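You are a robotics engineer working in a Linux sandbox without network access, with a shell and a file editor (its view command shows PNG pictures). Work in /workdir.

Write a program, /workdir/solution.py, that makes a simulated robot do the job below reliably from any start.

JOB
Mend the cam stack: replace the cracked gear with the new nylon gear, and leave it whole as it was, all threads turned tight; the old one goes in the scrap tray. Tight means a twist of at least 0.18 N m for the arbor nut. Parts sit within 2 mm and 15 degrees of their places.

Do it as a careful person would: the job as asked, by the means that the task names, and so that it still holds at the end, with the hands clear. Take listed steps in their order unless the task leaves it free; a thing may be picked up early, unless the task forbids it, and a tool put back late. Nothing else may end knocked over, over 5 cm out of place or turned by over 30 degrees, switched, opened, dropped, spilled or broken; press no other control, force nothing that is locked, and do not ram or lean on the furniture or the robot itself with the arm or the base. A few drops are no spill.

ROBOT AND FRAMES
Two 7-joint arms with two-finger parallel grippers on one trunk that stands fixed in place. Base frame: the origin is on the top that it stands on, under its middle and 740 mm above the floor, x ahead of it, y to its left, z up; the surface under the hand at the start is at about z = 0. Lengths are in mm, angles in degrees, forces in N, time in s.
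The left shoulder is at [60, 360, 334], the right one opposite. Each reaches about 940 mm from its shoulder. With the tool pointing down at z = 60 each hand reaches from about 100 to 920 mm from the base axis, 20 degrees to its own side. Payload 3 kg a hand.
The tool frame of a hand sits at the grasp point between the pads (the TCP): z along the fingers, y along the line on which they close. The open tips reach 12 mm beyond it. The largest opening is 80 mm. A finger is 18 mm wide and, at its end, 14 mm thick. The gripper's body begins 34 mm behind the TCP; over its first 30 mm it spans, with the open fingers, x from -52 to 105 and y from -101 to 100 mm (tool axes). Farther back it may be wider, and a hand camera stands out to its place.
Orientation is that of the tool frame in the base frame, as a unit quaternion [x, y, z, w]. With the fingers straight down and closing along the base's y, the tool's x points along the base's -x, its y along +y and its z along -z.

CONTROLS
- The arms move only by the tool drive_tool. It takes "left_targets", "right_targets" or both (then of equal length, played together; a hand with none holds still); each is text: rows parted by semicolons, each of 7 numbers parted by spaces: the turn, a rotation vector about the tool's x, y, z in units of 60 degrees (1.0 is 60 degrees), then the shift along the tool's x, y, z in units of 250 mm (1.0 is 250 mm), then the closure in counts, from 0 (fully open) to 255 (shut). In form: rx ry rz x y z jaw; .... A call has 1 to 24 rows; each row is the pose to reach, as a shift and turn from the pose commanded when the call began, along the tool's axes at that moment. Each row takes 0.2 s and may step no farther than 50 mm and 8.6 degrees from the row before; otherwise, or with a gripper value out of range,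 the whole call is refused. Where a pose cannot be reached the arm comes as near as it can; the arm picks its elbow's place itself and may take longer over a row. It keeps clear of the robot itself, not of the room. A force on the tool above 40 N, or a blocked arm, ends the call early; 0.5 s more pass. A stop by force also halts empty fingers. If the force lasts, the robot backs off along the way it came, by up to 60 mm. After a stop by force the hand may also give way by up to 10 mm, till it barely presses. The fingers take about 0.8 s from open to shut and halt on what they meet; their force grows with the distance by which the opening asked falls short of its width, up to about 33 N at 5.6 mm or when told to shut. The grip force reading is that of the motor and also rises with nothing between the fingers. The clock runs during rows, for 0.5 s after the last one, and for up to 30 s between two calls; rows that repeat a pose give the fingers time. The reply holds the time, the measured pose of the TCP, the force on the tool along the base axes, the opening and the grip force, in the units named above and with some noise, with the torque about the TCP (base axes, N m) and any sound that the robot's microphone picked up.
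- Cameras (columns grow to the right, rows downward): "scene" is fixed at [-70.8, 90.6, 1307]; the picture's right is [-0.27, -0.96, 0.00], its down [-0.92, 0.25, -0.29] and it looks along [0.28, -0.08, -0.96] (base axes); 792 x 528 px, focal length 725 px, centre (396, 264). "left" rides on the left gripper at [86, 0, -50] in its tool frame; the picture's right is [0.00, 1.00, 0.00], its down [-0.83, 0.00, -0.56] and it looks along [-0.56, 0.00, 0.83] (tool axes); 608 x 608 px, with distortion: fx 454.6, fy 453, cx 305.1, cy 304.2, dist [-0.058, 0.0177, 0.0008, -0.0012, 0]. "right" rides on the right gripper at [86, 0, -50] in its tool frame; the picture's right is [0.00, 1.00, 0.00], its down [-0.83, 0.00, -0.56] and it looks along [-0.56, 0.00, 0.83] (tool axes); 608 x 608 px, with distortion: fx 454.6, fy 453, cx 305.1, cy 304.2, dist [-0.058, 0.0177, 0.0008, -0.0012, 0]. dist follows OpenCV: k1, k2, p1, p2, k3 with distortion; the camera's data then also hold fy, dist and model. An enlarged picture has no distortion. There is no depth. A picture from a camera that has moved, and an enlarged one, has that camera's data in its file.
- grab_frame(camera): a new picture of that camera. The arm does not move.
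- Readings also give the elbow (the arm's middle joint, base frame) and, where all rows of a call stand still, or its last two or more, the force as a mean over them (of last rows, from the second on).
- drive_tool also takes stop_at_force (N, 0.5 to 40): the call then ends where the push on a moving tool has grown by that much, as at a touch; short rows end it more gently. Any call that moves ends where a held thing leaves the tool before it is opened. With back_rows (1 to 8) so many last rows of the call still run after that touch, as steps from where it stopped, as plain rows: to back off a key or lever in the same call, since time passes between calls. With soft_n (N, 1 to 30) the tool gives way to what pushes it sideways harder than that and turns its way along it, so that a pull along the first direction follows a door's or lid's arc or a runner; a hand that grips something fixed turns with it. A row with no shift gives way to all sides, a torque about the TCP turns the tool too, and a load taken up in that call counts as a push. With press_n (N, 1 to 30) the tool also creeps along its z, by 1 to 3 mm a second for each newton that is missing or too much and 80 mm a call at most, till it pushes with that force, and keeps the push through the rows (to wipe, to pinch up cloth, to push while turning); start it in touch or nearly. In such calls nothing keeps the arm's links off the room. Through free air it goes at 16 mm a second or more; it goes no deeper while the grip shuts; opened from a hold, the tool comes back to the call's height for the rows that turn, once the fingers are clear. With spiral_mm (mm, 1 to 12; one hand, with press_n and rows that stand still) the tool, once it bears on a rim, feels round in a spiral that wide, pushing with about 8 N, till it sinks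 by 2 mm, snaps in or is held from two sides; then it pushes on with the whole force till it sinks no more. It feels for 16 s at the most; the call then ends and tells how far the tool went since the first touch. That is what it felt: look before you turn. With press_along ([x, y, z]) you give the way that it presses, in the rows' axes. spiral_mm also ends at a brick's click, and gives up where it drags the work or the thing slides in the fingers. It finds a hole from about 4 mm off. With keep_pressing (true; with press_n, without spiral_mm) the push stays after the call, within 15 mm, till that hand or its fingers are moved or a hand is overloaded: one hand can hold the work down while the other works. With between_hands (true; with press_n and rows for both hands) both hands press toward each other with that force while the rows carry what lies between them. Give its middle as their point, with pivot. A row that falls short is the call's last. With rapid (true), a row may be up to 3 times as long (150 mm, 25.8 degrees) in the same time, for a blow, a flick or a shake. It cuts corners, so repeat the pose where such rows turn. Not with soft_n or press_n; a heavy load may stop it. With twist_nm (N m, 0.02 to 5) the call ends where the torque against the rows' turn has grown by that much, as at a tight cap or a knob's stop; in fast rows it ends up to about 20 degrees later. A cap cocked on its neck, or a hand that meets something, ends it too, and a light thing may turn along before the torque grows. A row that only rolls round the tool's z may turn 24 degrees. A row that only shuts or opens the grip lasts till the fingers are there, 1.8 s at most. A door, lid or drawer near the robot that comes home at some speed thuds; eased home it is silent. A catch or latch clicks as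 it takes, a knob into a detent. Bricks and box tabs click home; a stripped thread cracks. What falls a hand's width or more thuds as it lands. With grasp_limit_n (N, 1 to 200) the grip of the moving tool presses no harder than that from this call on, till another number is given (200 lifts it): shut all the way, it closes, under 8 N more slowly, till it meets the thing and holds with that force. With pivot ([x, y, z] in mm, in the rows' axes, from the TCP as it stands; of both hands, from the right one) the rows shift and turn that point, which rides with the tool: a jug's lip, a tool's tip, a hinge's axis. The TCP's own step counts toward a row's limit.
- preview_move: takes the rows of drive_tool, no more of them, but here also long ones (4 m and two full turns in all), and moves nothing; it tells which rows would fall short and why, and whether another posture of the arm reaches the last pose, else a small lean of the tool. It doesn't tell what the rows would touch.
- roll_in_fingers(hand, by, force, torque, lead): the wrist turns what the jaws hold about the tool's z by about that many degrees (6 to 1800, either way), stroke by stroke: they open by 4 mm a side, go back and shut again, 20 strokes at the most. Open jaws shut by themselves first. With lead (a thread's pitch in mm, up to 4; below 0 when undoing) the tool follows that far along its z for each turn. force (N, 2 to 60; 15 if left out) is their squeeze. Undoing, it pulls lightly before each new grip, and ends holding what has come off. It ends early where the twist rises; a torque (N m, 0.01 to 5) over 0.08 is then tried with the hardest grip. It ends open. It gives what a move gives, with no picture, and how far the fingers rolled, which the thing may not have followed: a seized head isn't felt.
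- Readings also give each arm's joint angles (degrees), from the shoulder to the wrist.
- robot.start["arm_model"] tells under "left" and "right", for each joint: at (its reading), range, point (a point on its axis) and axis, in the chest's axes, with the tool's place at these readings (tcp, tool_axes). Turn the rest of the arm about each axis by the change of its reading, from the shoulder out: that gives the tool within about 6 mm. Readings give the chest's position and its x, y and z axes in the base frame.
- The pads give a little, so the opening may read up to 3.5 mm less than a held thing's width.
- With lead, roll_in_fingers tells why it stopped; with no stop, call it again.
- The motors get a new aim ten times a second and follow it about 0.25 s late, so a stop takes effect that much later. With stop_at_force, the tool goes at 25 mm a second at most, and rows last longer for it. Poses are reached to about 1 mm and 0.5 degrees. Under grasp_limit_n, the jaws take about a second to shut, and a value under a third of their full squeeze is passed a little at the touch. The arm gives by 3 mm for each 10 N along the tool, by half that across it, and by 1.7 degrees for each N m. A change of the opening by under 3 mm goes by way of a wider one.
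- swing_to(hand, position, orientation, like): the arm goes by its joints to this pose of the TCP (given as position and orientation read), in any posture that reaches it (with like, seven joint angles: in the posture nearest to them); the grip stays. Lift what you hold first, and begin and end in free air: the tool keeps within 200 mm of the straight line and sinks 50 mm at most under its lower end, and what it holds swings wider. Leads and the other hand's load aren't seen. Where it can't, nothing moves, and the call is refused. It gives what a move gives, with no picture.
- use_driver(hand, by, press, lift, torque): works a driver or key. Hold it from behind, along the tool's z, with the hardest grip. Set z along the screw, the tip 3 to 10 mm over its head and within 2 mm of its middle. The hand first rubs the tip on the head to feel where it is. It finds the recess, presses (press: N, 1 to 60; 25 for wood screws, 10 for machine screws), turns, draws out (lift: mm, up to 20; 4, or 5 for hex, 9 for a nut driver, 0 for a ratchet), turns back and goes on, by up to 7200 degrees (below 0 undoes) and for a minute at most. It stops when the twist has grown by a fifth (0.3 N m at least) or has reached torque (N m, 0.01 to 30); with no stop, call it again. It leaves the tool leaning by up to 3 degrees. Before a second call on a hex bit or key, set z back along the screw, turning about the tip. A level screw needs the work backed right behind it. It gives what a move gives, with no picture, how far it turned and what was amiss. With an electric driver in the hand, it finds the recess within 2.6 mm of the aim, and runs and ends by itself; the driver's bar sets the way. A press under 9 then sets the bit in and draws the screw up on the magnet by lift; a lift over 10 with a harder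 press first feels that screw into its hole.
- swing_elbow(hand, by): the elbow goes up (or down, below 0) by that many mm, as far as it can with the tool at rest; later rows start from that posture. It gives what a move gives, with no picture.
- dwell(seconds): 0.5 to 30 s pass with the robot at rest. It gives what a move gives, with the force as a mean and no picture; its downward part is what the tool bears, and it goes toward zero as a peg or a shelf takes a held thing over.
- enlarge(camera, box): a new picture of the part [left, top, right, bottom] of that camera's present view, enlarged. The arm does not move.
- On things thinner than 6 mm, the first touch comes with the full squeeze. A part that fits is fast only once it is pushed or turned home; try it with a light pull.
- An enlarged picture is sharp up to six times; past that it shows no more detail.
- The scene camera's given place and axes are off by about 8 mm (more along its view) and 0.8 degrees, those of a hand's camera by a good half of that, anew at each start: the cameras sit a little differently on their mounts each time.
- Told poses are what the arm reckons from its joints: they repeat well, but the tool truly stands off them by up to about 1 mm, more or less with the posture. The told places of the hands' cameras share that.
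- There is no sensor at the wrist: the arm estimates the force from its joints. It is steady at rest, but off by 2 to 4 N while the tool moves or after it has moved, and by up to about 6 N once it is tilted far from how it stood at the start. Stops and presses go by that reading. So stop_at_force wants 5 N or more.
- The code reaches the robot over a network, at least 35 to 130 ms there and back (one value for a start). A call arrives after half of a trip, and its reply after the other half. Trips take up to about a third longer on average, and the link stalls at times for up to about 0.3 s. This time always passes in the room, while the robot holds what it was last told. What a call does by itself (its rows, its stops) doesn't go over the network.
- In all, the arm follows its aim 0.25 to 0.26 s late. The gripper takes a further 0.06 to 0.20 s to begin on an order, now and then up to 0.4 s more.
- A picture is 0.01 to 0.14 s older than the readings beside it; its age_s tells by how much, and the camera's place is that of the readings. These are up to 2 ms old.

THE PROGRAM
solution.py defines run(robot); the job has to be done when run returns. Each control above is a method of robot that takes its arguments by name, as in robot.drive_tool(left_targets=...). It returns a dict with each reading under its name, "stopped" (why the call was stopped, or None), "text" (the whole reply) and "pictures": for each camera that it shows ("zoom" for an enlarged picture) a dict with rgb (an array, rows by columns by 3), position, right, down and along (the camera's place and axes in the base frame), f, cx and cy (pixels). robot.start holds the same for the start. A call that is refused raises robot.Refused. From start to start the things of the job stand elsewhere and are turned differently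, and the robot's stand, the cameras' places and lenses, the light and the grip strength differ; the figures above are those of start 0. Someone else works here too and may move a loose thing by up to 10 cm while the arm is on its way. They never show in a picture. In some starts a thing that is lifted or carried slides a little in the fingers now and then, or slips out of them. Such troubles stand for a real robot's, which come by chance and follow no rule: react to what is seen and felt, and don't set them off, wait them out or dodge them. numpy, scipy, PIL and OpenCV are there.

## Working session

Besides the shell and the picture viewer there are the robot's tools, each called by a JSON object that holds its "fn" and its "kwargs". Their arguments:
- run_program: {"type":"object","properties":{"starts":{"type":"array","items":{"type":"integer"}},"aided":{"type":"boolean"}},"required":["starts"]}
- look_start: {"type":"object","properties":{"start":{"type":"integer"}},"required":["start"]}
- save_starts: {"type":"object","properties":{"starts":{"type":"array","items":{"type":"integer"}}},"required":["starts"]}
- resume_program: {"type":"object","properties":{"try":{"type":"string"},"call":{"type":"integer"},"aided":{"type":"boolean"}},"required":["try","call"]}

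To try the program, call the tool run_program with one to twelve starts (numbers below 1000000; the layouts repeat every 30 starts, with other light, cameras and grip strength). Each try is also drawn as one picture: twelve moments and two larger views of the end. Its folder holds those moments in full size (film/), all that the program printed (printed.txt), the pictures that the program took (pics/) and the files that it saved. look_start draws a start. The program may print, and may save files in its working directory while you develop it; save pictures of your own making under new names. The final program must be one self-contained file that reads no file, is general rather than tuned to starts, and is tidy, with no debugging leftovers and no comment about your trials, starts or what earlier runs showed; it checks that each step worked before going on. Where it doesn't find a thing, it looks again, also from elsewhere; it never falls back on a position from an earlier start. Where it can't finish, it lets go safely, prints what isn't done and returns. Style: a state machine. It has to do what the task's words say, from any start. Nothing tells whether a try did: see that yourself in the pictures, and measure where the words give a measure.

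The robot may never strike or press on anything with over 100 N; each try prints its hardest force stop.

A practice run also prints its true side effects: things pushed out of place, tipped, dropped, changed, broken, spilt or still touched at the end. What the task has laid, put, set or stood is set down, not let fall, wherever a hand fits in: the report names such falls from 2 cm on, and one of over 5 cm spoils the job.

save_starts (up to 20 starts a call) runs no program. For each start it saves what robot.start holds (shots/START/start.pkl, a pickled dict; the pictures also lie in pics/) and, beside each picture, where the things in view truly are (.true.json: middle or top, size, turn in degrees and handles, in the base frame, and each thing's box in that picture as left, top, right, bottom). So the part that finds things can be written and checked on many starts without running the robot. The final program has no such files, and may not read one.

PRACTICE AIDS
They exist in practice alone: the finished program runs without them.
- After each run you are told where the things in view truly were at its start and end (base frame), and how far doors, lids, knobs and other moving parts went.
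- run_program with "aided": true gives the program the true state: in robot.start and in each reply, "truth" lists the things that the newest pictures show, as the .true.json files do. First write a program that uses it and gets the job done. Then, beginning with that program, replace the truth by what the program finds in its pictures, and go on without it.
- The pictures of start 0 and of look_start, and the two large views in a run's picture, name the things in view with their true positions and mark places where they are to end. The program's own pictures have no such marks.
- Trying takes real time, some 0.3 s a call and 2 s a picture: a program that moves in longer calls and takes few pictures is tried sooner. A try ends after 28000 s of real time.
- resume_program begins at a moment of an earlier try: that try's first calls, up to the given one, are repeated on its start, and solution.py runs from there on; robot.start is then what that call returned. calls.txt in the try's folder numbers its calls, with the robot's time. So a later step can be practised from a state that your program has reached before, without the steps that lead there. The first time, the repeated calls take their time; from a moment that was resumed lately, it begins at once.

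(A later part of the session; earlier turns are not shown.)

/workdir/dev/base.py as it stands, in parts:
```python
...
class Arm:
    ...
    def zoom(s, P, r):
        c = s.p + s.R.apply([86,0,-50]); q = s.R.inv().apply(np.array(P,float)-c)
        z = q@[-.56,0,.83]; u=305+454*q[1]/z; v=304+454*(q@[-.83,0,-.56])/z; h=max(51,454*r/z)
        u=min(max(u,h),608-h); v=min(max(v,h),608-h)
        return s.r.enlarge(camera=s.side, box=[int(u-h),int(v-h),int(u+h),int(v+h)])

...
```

```bash
cd /workdir && python3 - <<'E'
import glob,cv2,numpy as np
S=[71341, 52832, 90363, 18484, 33607, 64568, 27639, 85120, 49422, 76934, 12348, 58729]
t=[]
for s in S:
    z=sorted(glob.glob(f'runs/065_start{s}/pics/*zoom.png'))
    im=cv2.resize(cv2.imread(z[-3]),(330,330)); cv2.putText(im,str(s),(4,20),0,.7,(0,255,255),2); t.append(im)
cv2.imwrite('/tmp/final2.png',np.vstack([np.hstack(t[i:i+4]) for i in (0,4,8)]))
E
grep -il "fall\|fell\|dropp" runs/06[45]_start*/printed.txt; cmp solution.py runs/065_start58729/solution.py && echo same
grep -n -i "open(\|imwrite\|truth\|debug\|trial\|start [0-9]\|pickle\|print(" solution.py
```

```text
same
428:        def misfit(trial):
430:                                   for (view, seen), (found, normals, _) in zip(sights(trial), targets)])
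1857:        print("Not done: %s." % "; ".join(undone) if undone else
1875:            print("Setback: %s" % trouble)
1879:            print("Cannot go on: %s" % trouble)
```

View /tmp/final2.png

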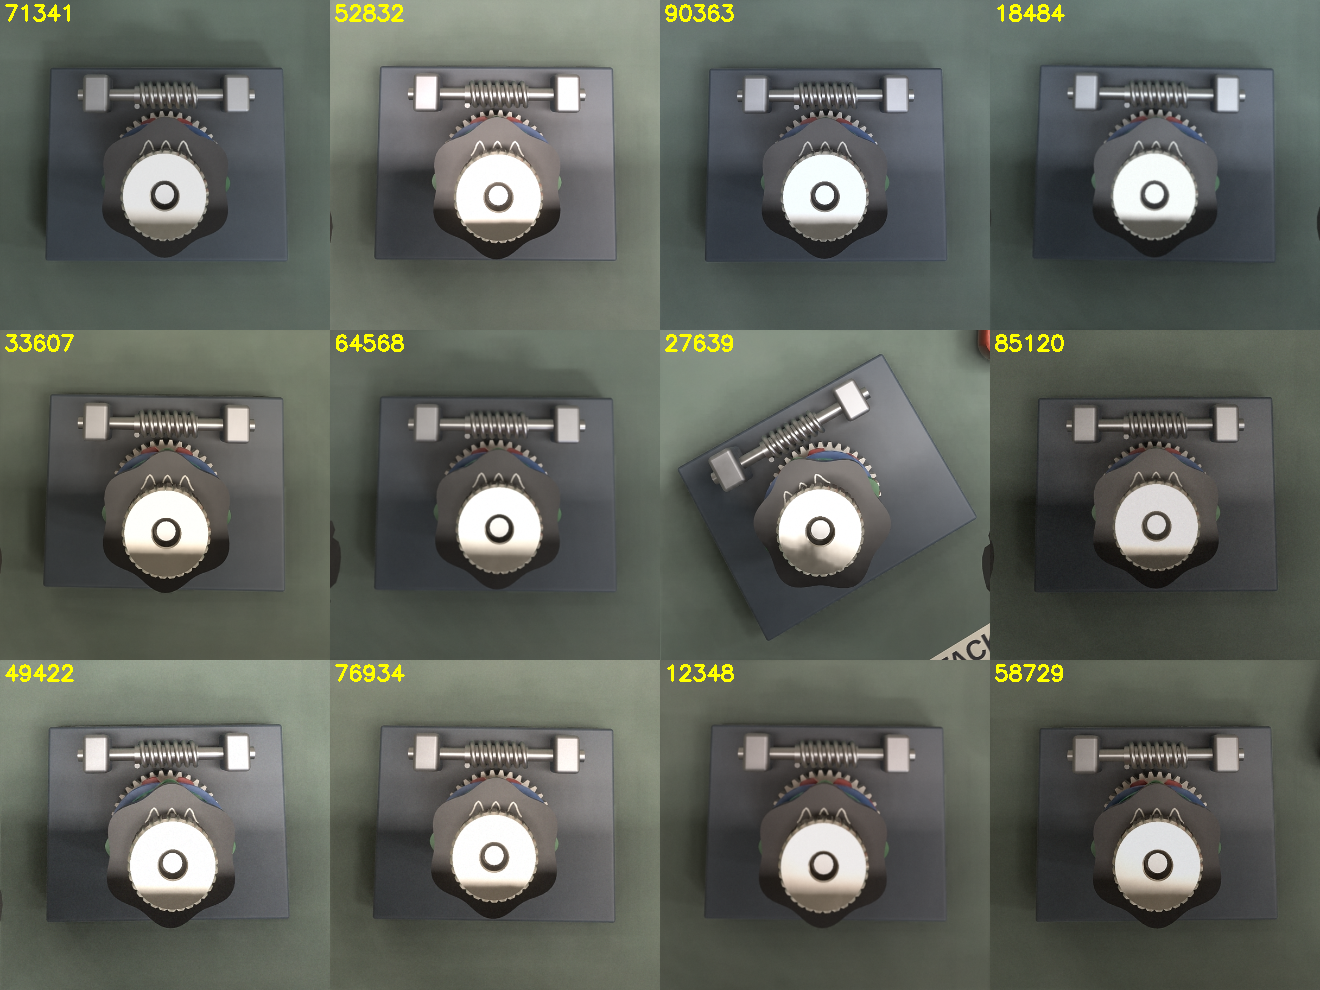

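```bash
cd /workdir && wc -l src/*.py && sed -n 1,420p src/6_job.py
```

```text
  118 src/1_geometry.py
  182 src/2_models.py
  361 src/3_vision.py
  242 src/4_arm.py
  233 src/5_bench.py
  744 src/6_job.py
 1880 total
# ------------------------------------------------------------------------------- the job

SLANT = 40.0
STEEPEST = 47.0
HOVER = 55.0
STANDOFF = 130.0
SEATED = 3.5
THREADED = 6.4
SQUARE = 9.0
CREEP = 3.5
NUT_LIFT = 3.5
ROLL = 810
TWIST = 45
RETRY_SPINS = (0, 7, -7)
MOST_SETBACKS = 12
MOST_STEPS = 300
# Survey poses for the right arm (x, y, z, heading, slant); the left arm's are mirrored.
STATIONS = [(370, -170, 340, -20, 14), (340, 20, 340, 20, 20), (340, 200, 340, 55, 20)]
FURTHER_STATIONS = [(250, 230, 330, 30, 30), (240, 0, 330, 0, 34), (380, -60, 330, -70, 10),
                    (380, -330, 360, -40, 20)]
MEETING = (420, -10, 300, 90, 90)


class State(enum.Enum):
    """Each value names the method of Job that does the step and returns the next state."""
    START = "start"
    CHOOSE = "choose"
    CLEAR_AWAY = "clear_away"
    PROCEED = "proceed"
    SEARCH = "search"
    APPRAISE = "appraise"
    UNSCREW = "unscrew"
    LIFT_OFF = "lift_off"
    PARK = "park"
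    SCRAP = "scrap"
    FETCH = "fetch"
    TURN_OVER = "turn_over"
    MOUNT = "mount"
    SCREW_DOWN = "screw_down"
    TIGHTEN = "tighten"
    INSPECT = "inspect"
    RECOVER = "recover"
    GIVE_UP = "give_up"
    UNLOAD = "unload"
    RETIRE = "retire"
    REPORT = "report"
    END = None


def headings_round(first, step=15):
    return sorted(np.arange(first - 180, first + 180, step), key=lambda heading: abs(heading - first))


class Job:
    """The state machine's steps."""

    def __init__(self, robot):
        self.robot = robot
        self.arms = [Arm(robot, "right"), Arm(robot, "left")]
        self.bench = Bench(self.arms)
        self.pilot = Pilot(self.bench)
        self.cam_order = list(self.bench.cams)
        self.placed = 0  # how many parts, from the bottom up, are known to be as wanted
        self.top = np.eye(4)  # pose of the uppermost part relative to its seat
        self.site = None  # where the holder stood before the work made it creep
        self.misfits = 0
        self.awkward_spots = []
        self.foiled_grips = []

    @property
    def wanted(self):
        return [self.bench.new_gear, *self.cam_order, self.bench.nut]

    # -- moving and looking

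    def use(self, arm):
        """Work with this arm from now on; its camera is calibrated the first time."""
        self.arm = arm
        if not arm.pad_view:
            arm.calibrate()

    def go(self, choices, opening, but=(), arms=None):
        """Go to one of the choices: with the loaded arm, else with the first of the arms that can."""
        arrived = self.pilot.go([self.arm] if self.arm.load else arms or self.arms, choices, opening, but)
        if not arrived:
            return None
        self.use(arrived[0])
        return arrived[1]

    def look(self, point=None, radius=0):
        """A picture with the fingers and their load left out."""
        view = self.arm.picture(point, radius)
        view.hide_fingers()
        if self.arm.load:
            view.hide(carry(view.tool @ self.arm.hold, self.arm.load.surface * [1.05, 1.05, 1]))
        return view

    def sight_level(self, thing):
        """Measure the holder or the tray again; returns the view."""
        view = self.look(thing.middle(thing.pose), thing.radius + 4)
        unhidden = view.hidden.copy()
        if thing is self.bench.holder:
            self.bench.hide_stack(view, len(self.bench.stack))
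        score, pose = fit_level(view, thing, thing.pose, 15, 10)
        view.hidden, view.fields = unhidden, {}
        thing.pose = levelled(pose) if score > SURE else None
        if thing.pose is None:
            raise Setback("the %s is not where it was" % thing.name)
        return view

    def identify(self, part, guess, reach):
        """Look for a loose part near the guess; None unless it fits there, and better than the others do."""
        bench, view = self.bench, self.look(part.middle(guess), part.radius + reach + 3)
        score, pose = fit_part(view, part, guess, reach)
        if part is bench.nut and score < SURE:
            score, pose = best_of([(score, pose), fit_nut_on_edge(view, part, guess, reach)])
        rivals = [cam for cam in bench.cams if cam is not part and part in bench.cams and score < CERTAIN]
        if score < FOUND or any(fit_part(view, rival, pose, 4)[0] > score for rival in rivals):
            return None
        pose = self.settled(part, pose, view)
        middle = part.middle(pose)
        sight = (middle - place(view.camera)) / norm(middle - place(view.camera))
        offsets = [other.middle(other.pose) - middle for other in bench.loose() if other is not part]
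        distinct = all(norm(offset if score > CERTAIN else np.cross(offset, sight)) > 11 for offset in offsets)
        return pose if distinct else None

    def sight_part(self, part):
        """Measure a loose part again."""
        part.pose = self.identify(part, part.pose, 12)
        if part.pose is None:
            raise Setback("the %s is not where it was" % part.name)

    def settled(self, part, pose, view):
        """The pose, made level if it is nearly so, and then set on the ground if it is about there."""
        face = part.lying(pose) @ shift(z=part.height)
        sight = place(face) - place(view.camera)
        if on_edge(pose):
            return shift(*-sight / sight[2] * self.bench.headroom(place(part.stance(pose))[None])) @ pose
        if tilt(face) > 5:
            return pose
        above = self.bench.headroom(place(face)[None]) - part.height
        return shift(*-sight / sight[2] * above * (above < 2.5)) @ levelled(face) @ inv(face) @ pose

    def sight_load(self):
        """Measure how the part sits between the fingers."""
        arm, part = self.arm, self.arm.load
        view = arm.picture(part.middle(arm.pose @ arm.hold), part.radius + 7)
        score, pose = fit_part(view, part, view.tool @ arm.hold, 10, either_face=part is self.bench.nut)
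        if score < FOUND:
            return False
        arm.hold = inv(view.tool) @ pose
        if not part.period:
            arm.hold = arm.hold @ turn(z=heading_of(inv(arm.hold)))
        return True

    def over_stack(self):
        """Look at the holder from above, with the hand as it takes parts off the arbor."""
        holder = self.bench.holder
        above = holder.pose @ shift(z=STUD_TOP + 34)
        if not self.go([[above @ grip_pose(heading, SLANT)] for heading in (0, 30, -30, 60, -60)], FULLY_OPEN):
            raise Stuck("no hand gets over the arbor")
        view = self.sight_level(holder)
        if self.site is None or norm(self.site - place(holder.pose)[:2]) > CREEP:
            self.site = place(holder.pose)[:2]
        return view

    def over(self, thing):
        """Bring an empty hand's camera close above a thing; None if no hand gets there."""
        above = shift(*place(thing.pose)) @ shift(z=130)
        return self.go([[above @ grip_pose(heading, slant)]
                        for slant in (20, 0) for heading in headings_round(0, 30)], FULLY_OPEN)

    def sight_in_tray(self, part):
        """Measure the tray and a part in it again."""
        if self.over(self.bench.tray):
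            self.sight_level(self.bench.tray)
            self.sight_part(part)

    def on_arbor(self, view, part, level):
        """Fit a part on the arbor; returns the agreement and how it is raised and spun from its seat."""
        seat = self.bench.seat(level)
        height = place(inv(self.bench.holder.pose) @ seat)[2]
        self.bench.hide_arbor(view, height + part.height)
        spins = [spin for spin in np.arange(-30, 31, 2.5) if 2 * abs(spin) <= part.period]
        guesses = [seat @ shift(z=rise) @ turn(z=spin)
                   for rise in np.arange(0, STUD_TOP - height + 2, 3.0) for spin in spins]
        score, pose = fit_pose(view, part.edges, view.match(part.edges, guesses, 2, 0.6)[0], (2, 2, 9, 0.5, 0.5, 9))
        rise = place(inv(seat) @ pose)[2]
        return score * (apart(seat, pose) < 6 and rise > -4), shift(z=rise) @ turn(z=yaw(inv(seat) @ pose))

    def sight_top(self):
        """Check which part is uppermost on the arbor and how it sits there; returns the view."""
        stack, view = self.bench.stack, self.over_stack()
        level = len(stack) - 1
        unsorted = stack[0] is self.bench.old_gear and stack[-1] in self.bench.cams
        score, self.top, part = best_of(
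            (*self.on_arbor(view, part, level), part) for part in (stack[1:] if unsorted else stack[-1:]))
        if score < SURE:
            self.placed = min(self.placed, level)
            raise Setback("the %s is not on the arbor" % stack.pop().name)
        if unsorted:
            stack.remove(part)
            stack.append(part)
            self.cam_order[:level] = stack[1:]
        return view

    def spot(self, plan, thing):
        """Try to find a thing in a survey view, checking each likely place in an enlargement."""
        bench = self.bench
        board, half = bench.board
        offset = PLAN - place(board)[:2]
        allowed = (offset[..., 0] < half[0] + 25) & (abs(offset[..., 1]) < half[1] + 150)
        for other in bench.loose():
            allowed &= norm(PLAN - place(other.pose)[:2], axis=2) > 0.6 * other.radius
        places = plan.by_colour(thing, allowed)[:3]
        if isinstance(thing, Part):
            places[1:1] = plan.by_shape(thing, allowed)[:2]
        for x, y in places:
            guess = shift(x, y, BOARD_TOP)
            if isinstance(thing, Part):
                thing.pose = self.identify(thing, guess, 14)
            else:
                rough = fit_level(plan.view, thing, guess, 70, 180)[1]
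                score, pose = fit_level(self.look(thing.middle(rough), thing.radius + 8), thing, rough, 8, 4)
                thing.pose = levelled(pose) if score > FOUND else None
            if thing.pose is not None:
                return

    def spot_on_arbor(self, part):
        """Try to find a lost part on the arbor: slid back onto it, or perched on the stud."""
        bench, view = self.bench, self.over_stack()
        score, perched = fit_part(view, part, bench.holder.pose @ shift(z=SHOULDER + 5), 20)
        if self.on_arbor(view, part, len(bench.stack))[0] > SURE:
            bench.stack.append(part)
        elif score > CERTAIN and carry(inv(bench.holder.pose), part.middle(perched))[2] > SHOULDER + 2:
            part.pose = perched

    def survey(self, station):
        """Take a whole view from a survey pose; None if the arm cannot get there."""
        arm = self.arm if self.arm.load else self.arms[0]
        if not self.go([[self.pilot.station(arm, *station)]], FULLY_OPEN, arms=[arm]):
            return None
        view = self.look()
        if self.bench.holder.pose is not None:
            self.bench.hide_stack(view, len(self.bench.stack))
        return Plan(view)

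    # -- handling

    def descend(self, part, grip, axis):
        """Bring the open fingers down round a part, along its axis."""
        arm = self.arm
        arm.move(shift(*axis * (part.height + 4)) @ grip)
        if arm.feel(shift(*axis * 3) @ grip, 3.5, force=8) or arm.feel(grip, 1.5, force=8):
            if norm(place(arm.pose) - place(grip)) > 2.5:
                raise Setback("the fingers met something beside the %s" % part.name)

    def close_on(self, part, pose, grip):
        """Take a part that lies at the pose."""
        arm = self.arm
        self.descend(part, grip, part.stance(pose)[:3, 2])
        if not arm.squeeze(part):
            raise Setback("the fingers did not get hold of the %s" % part.name)
        arm.load, arm.hold, part.pose = part, inv(arm.pose) @ pose, None

    def lift(self, height):
        """Raise the load gently; False if it is caught."""
        clear = shift(z=height) @ self.arm.aim.pose
        return not all(self.arm.feel(clear, 5, force=9) for _ in range(2))

    def reach_for(self, part):
        """Go above a loose part, with a grip that suits mounting if it lies well; returns the grip or None."""
        stance = part.stance(part.pose)
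        headings = headings_round(heading_of(inv(stance) @ self.arm.pose), 10)

        def choices(headings, slants, rise=0):
            grips = [stance @ shift(z=rise) @ grip_pose(heading, slant) for slant in slants for heading in headings]
            return [[shift(*stance[:3, 2] * HOVER) @ grip, grip] for grip in grips
                    if all(norm(step_to(grip, foiled)) > 20 for foiled in self.foiled_grips)]

        # Ways to grip, from roomy to tight: slants, added height, and how much wider the jaws open.
        ways = [([0], 1, GAPE), ([0, 20, 45], 1, 7), ([0, 10, -12, 30, -22, 45], 3, 6)]
        poses = None
        if on_edge(part.pose):
            headings = (0, 180, 12, -12, 168, -168)
            ways = [([0], part.radius - 10, GAPE), ([0, -10, -20, 10], part.radius - 7, 9)]
        elif part is not self.bench.old_gear and tilt(part.pose) < 10:
            ready = choices([0] if part.period else headings, [SLANT])
            poses = self.go(ready, part.width + GAPE, [part], self.arms[:1])
            if not poses:
                self.awkward_spots.append(place(stance))
        for slants, rise, gape in ways:
            poses = poses or self.go(choices(headings, slants, rise), part.width + gape, [part])
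        return poses and poses[1]

    def pick_up(self, part):
        """Reach for a loose part, look again, and take it unless it has moved; False if no hand gets at it."""
        before, grip = part.pose, self.reach_for(part)
        if grip is None:
            return False
        self.sight_part(part)
        if not part.period:
            part.pose = part.pose @ turn(z=yaw(inv(part.pose) @ before))
        if np.all(abs(step_to(before, part.pose)) < 6):
            self.foiled_grips.append(grip)
            self.close_on(part, part.pose, part.pose @ inv(before) @ grip)
            if not self.lift(35):
                raise Setback("the %s is caught" % self.let_go().name)
            self.foiled_grips.clear()
            self.sight_load()
        return True

    def drag_inward(self, part):
        """Slide a part from the tray's wall to its middle under the fingertips; False if it does not lie so."""
        tray, face = self.bench.tray, part.lying(part.pose) @ shift(z=part.height - TIP_GAP)
        inward = shift(*(place(tray.pose) - place(face))[:2])
        tops = [shift(*place(face)) @ grip_pose(heading, 0) for heading in headings_round(-65, 30)]
        choices = [[shift(z=16) @ top, top, inward @ top] for top in tops]
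        poses = tilt(face) < 5 and 12 < apart(face, tray.pose) < 52 and self.go(choices, 0, but=[part])
        if not poses:
            return False
        self.arm.feel(shift(z=-5) @ poses[1], 1, force=6)
        self.arm.rub(inward @ self.arm.aim.pose)
        self.arm.rise(HOVER)
        part.pose = inward @ part.pose
        self.sight_in_tray(part)
        return True

    def lower(self, goal, stride):
        """Lower the load toward a pose of its own; returns by how much it stays above it."""
        arm = self.arm
        for _ in range(2):
            arm.feel(goal @ inv(arm.hold), stride, force=7)
            short = place(inv(goal) @ arm.pose @ arm.hold)[2] * np.sign(goal[2, 2])
            if short < 3 or arm.read("force")[2] > 7:
                break
        return short

    def let_go(self):
        part, self.arm.load = self.arm.load, None
        self.arm.set_jaws(part.width + 8)
        return part

    def set_down(self, tool):
        """Set the load down with the tool at that pose; one that settles from its edge is to be found anew."""
        arm = self.arm
        goal = tool @ arm.hold
        arm.move(shift(z=21) @ tool)
        if self.lower(shift(z=4) @ goal, 3) > 3 or self.lower(shift(z=-1) @ goal, 1) > 8:
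            self.bench.bumps.append(carry(goal, arm.load.surface))
            raise Setback("something is in the way of the %s" % arm.load.name)
        part = self.let_go()
        part.pose = None if on_edge(arm.hold) else goal
        arm.rise(HOVER)
        if part.pose is not None:
            self.sight_part(part)

    def placings(self, spots):
        """Choices that set the load on one of the spots (position, heading), the fingertips staying clear.

        The load comes down level, or rim first if the hand cannot lean far enough for that.
        """
        arm, slanted = self.arm, attitude(0, SLANT)
        grip = inv(arm.load.lying(slanted @ arm.hold)) @ slanted
        rim = turn(z=heading_of(grip)) @ shift(x=arm.load.radius)
        grip = rim @ turn(y=max(0, 180 - tilt(grip) - STEEPEST)) @ inv(rim) @ grip
        tips = min(0, carry(grip @ shift(z=3), corners(finger_boxes(arm.load.width)))[:, 2].min())
        tools = [shift(*spot) @ shift(z=-tips) @ turn(z=heading - heading_of(grip)) @ grip for spot, heading in spots]
        return [[shift(z=HOVER) @ tool, tool] for tool in tools]

    def handy_ways(self, part, spots):
        """Spots and facings from which the right hand can take a part ready for mounting.

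        Easy ones away from the board's edge come first, and of these the ones that spoil the fewest others.
        """
        opening, points, ways = part.width + GAPE, self.bench.obstacles(), []
        spoilt, middles = np.zeros(len(spots)), np.reshape(spots, (-1, 3)) + [0, 0, part.height / 2]
        for (index, spot), facing in itertools.product(enumerate(spots), range(-180, 180, 15)):
            grip = shift(*spot) @ grip_pose(facing, SLANT)
            ease = self.pilot.ease(self.arms[0], [grip, shift(z=HOVER) @ grip], opening, points)
            if ease > 0.2:
                ways.append((min(ease, 1.1 if self.bench.on_board(spot, 39) else 0.7), index, facing))
                spoilt += (ease > 0.6) * (gaps(grip, hand_boxes(opening), middles) < part.radius + 8)
        ways.sort(key=lambda way: (-way[0], spoilt[way[1]]))
        return [(spots[index], facing) for _, index, facing in ways]

    def mountable(self):
        """Whether the load sits in the fingers so that it can go onto the arbor."""
        off = step_to(grip_pose(0, SLANT), inv(self.arm.hold))
        return bool(np.all(abs(off) < [4, 3, 5, 4, 5, 10]))

    def take_nut(self):
        """Feel for the top of the nut on the arbor, then bring the open fingers round it.

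        The fingertips stay well above the top cam, which they would drag round otherwise.
        A nut that is well on its thread is gripped toward the holder's site, which eases the holder back there.
        Returns how far the nut stands above its seat.
        """
        bench, nut = self.bench, self.bench.nut
        seat = shift(*place(bench.seat(len(bench.stack) - 1)))
        tops = [seat @ shift(z=nut.height - TIP_GAP) @ grip_pose(heading, 0) for heading in headings_round(-65, 30)]
        poses = self.go([[shift(z=16) @ top, shift(z=-12) @ top, top] for top in tops], nut.radius, but=[bench.holder])
        if not poses:
            raise Stuck("no hand gets at the nut")
        arm, top = self.arm, poses[-1]
        arm.set_jaws(nut.radius)
        arm.feel(shift(z=-5) @ top, 1, force=8)
        rise = place(arm.pose)[2] - place(top)[2]
        if rise < -SEATED:
            raise Setback("the fingers do not feel the nut")
        arm.move(shift(z=rise + 5) @ top)
        arm.set_jaws(nut.width + GAPE)
        back = np.clip(2 * (self.site - place(seat)[:2]), -1.6, 1.6) * (rise < THREADED)
        self.descend(nut, shift(*back, rise + TIP_GAP + NUT_LIFT - nut.height) @ top, seat[:3, 2])
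        return rise

    def leave_nut(self):
        self.arm.set_jaws(self.bench.nut.width + GAPE)
        self.arm.rise(26)
```

```bash
cd /workdir && awk '/def tighten/,/def inspect/' solution.py; grep -n "^TIGHT\|^PROOF\|0\.21\|0\.18" solution.py; echo; cat runs/06[45]_start*/printed.txt | sort | uniq -c; echo tries with slips: $(grep -l slipped runs/06[45]_start*/printed.txt | wc -l); cmp solution.py runs/064_start433/solution.py && echo final-file-is-the-tested-one
```

```text
    def tighten(self):
        """Feel that the nut is down on the stack, twist it with the full grip and prove the torque."""
        if self.take_nut() > SEATED:
            self.placed -= 1
            raise Setback("the nut has not come down onto the stack")
        arm, grip = self.arm, self.arm.aim.pose
        for _ in range(3):
            arm.set_jaws(0)
            arm.drive([grip @ turn(z=angle) for angle in range(3, TWIST + 1, 3)], twist_nm=0.6)
            arm.set_jaws(self.bench.nut.width + GAPE)
            arm.move(grip)
        stopped = arm.roll(by=180, force=30, lead=PITCH, torque=TIGHT + 0.03)
        self.leave_nut()
        if "torque asked" not in (stopped or ""):
            raise Setback("the nut is not tight yet")
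        self.placed += 1
        return State.CHOOSE

    def inspect(self):
261:TIGHT = 0.18
582:           "yellow": (0.37, -0.69, None), "white": (0.18, 0.12, 0.75), "black": (0.15, 0.15, -0.5),
583:           "slate": (0.09, 0.26, -0.2), "steel": (0.18, 0.12, None)}

     24 Done: the stack stands on the nylon gear, its nut is tight, and the cracked gear is in the tray.
      5 Setback: the arbor nut slipped out of the fingers
      1 Setback: the black cam is not where it was
      3 Setback: the blue cam slipped out of the fingers
      1 Setback: the fingers met something beside the black cam
      2 Setback: the green cam slipped out of the fingers
      2 Setback: the nylon gear is not where it was
      3 Setback: the red cam slipped out of the fingers
tries with slips: 8
final-file-is-the-tested-one
```

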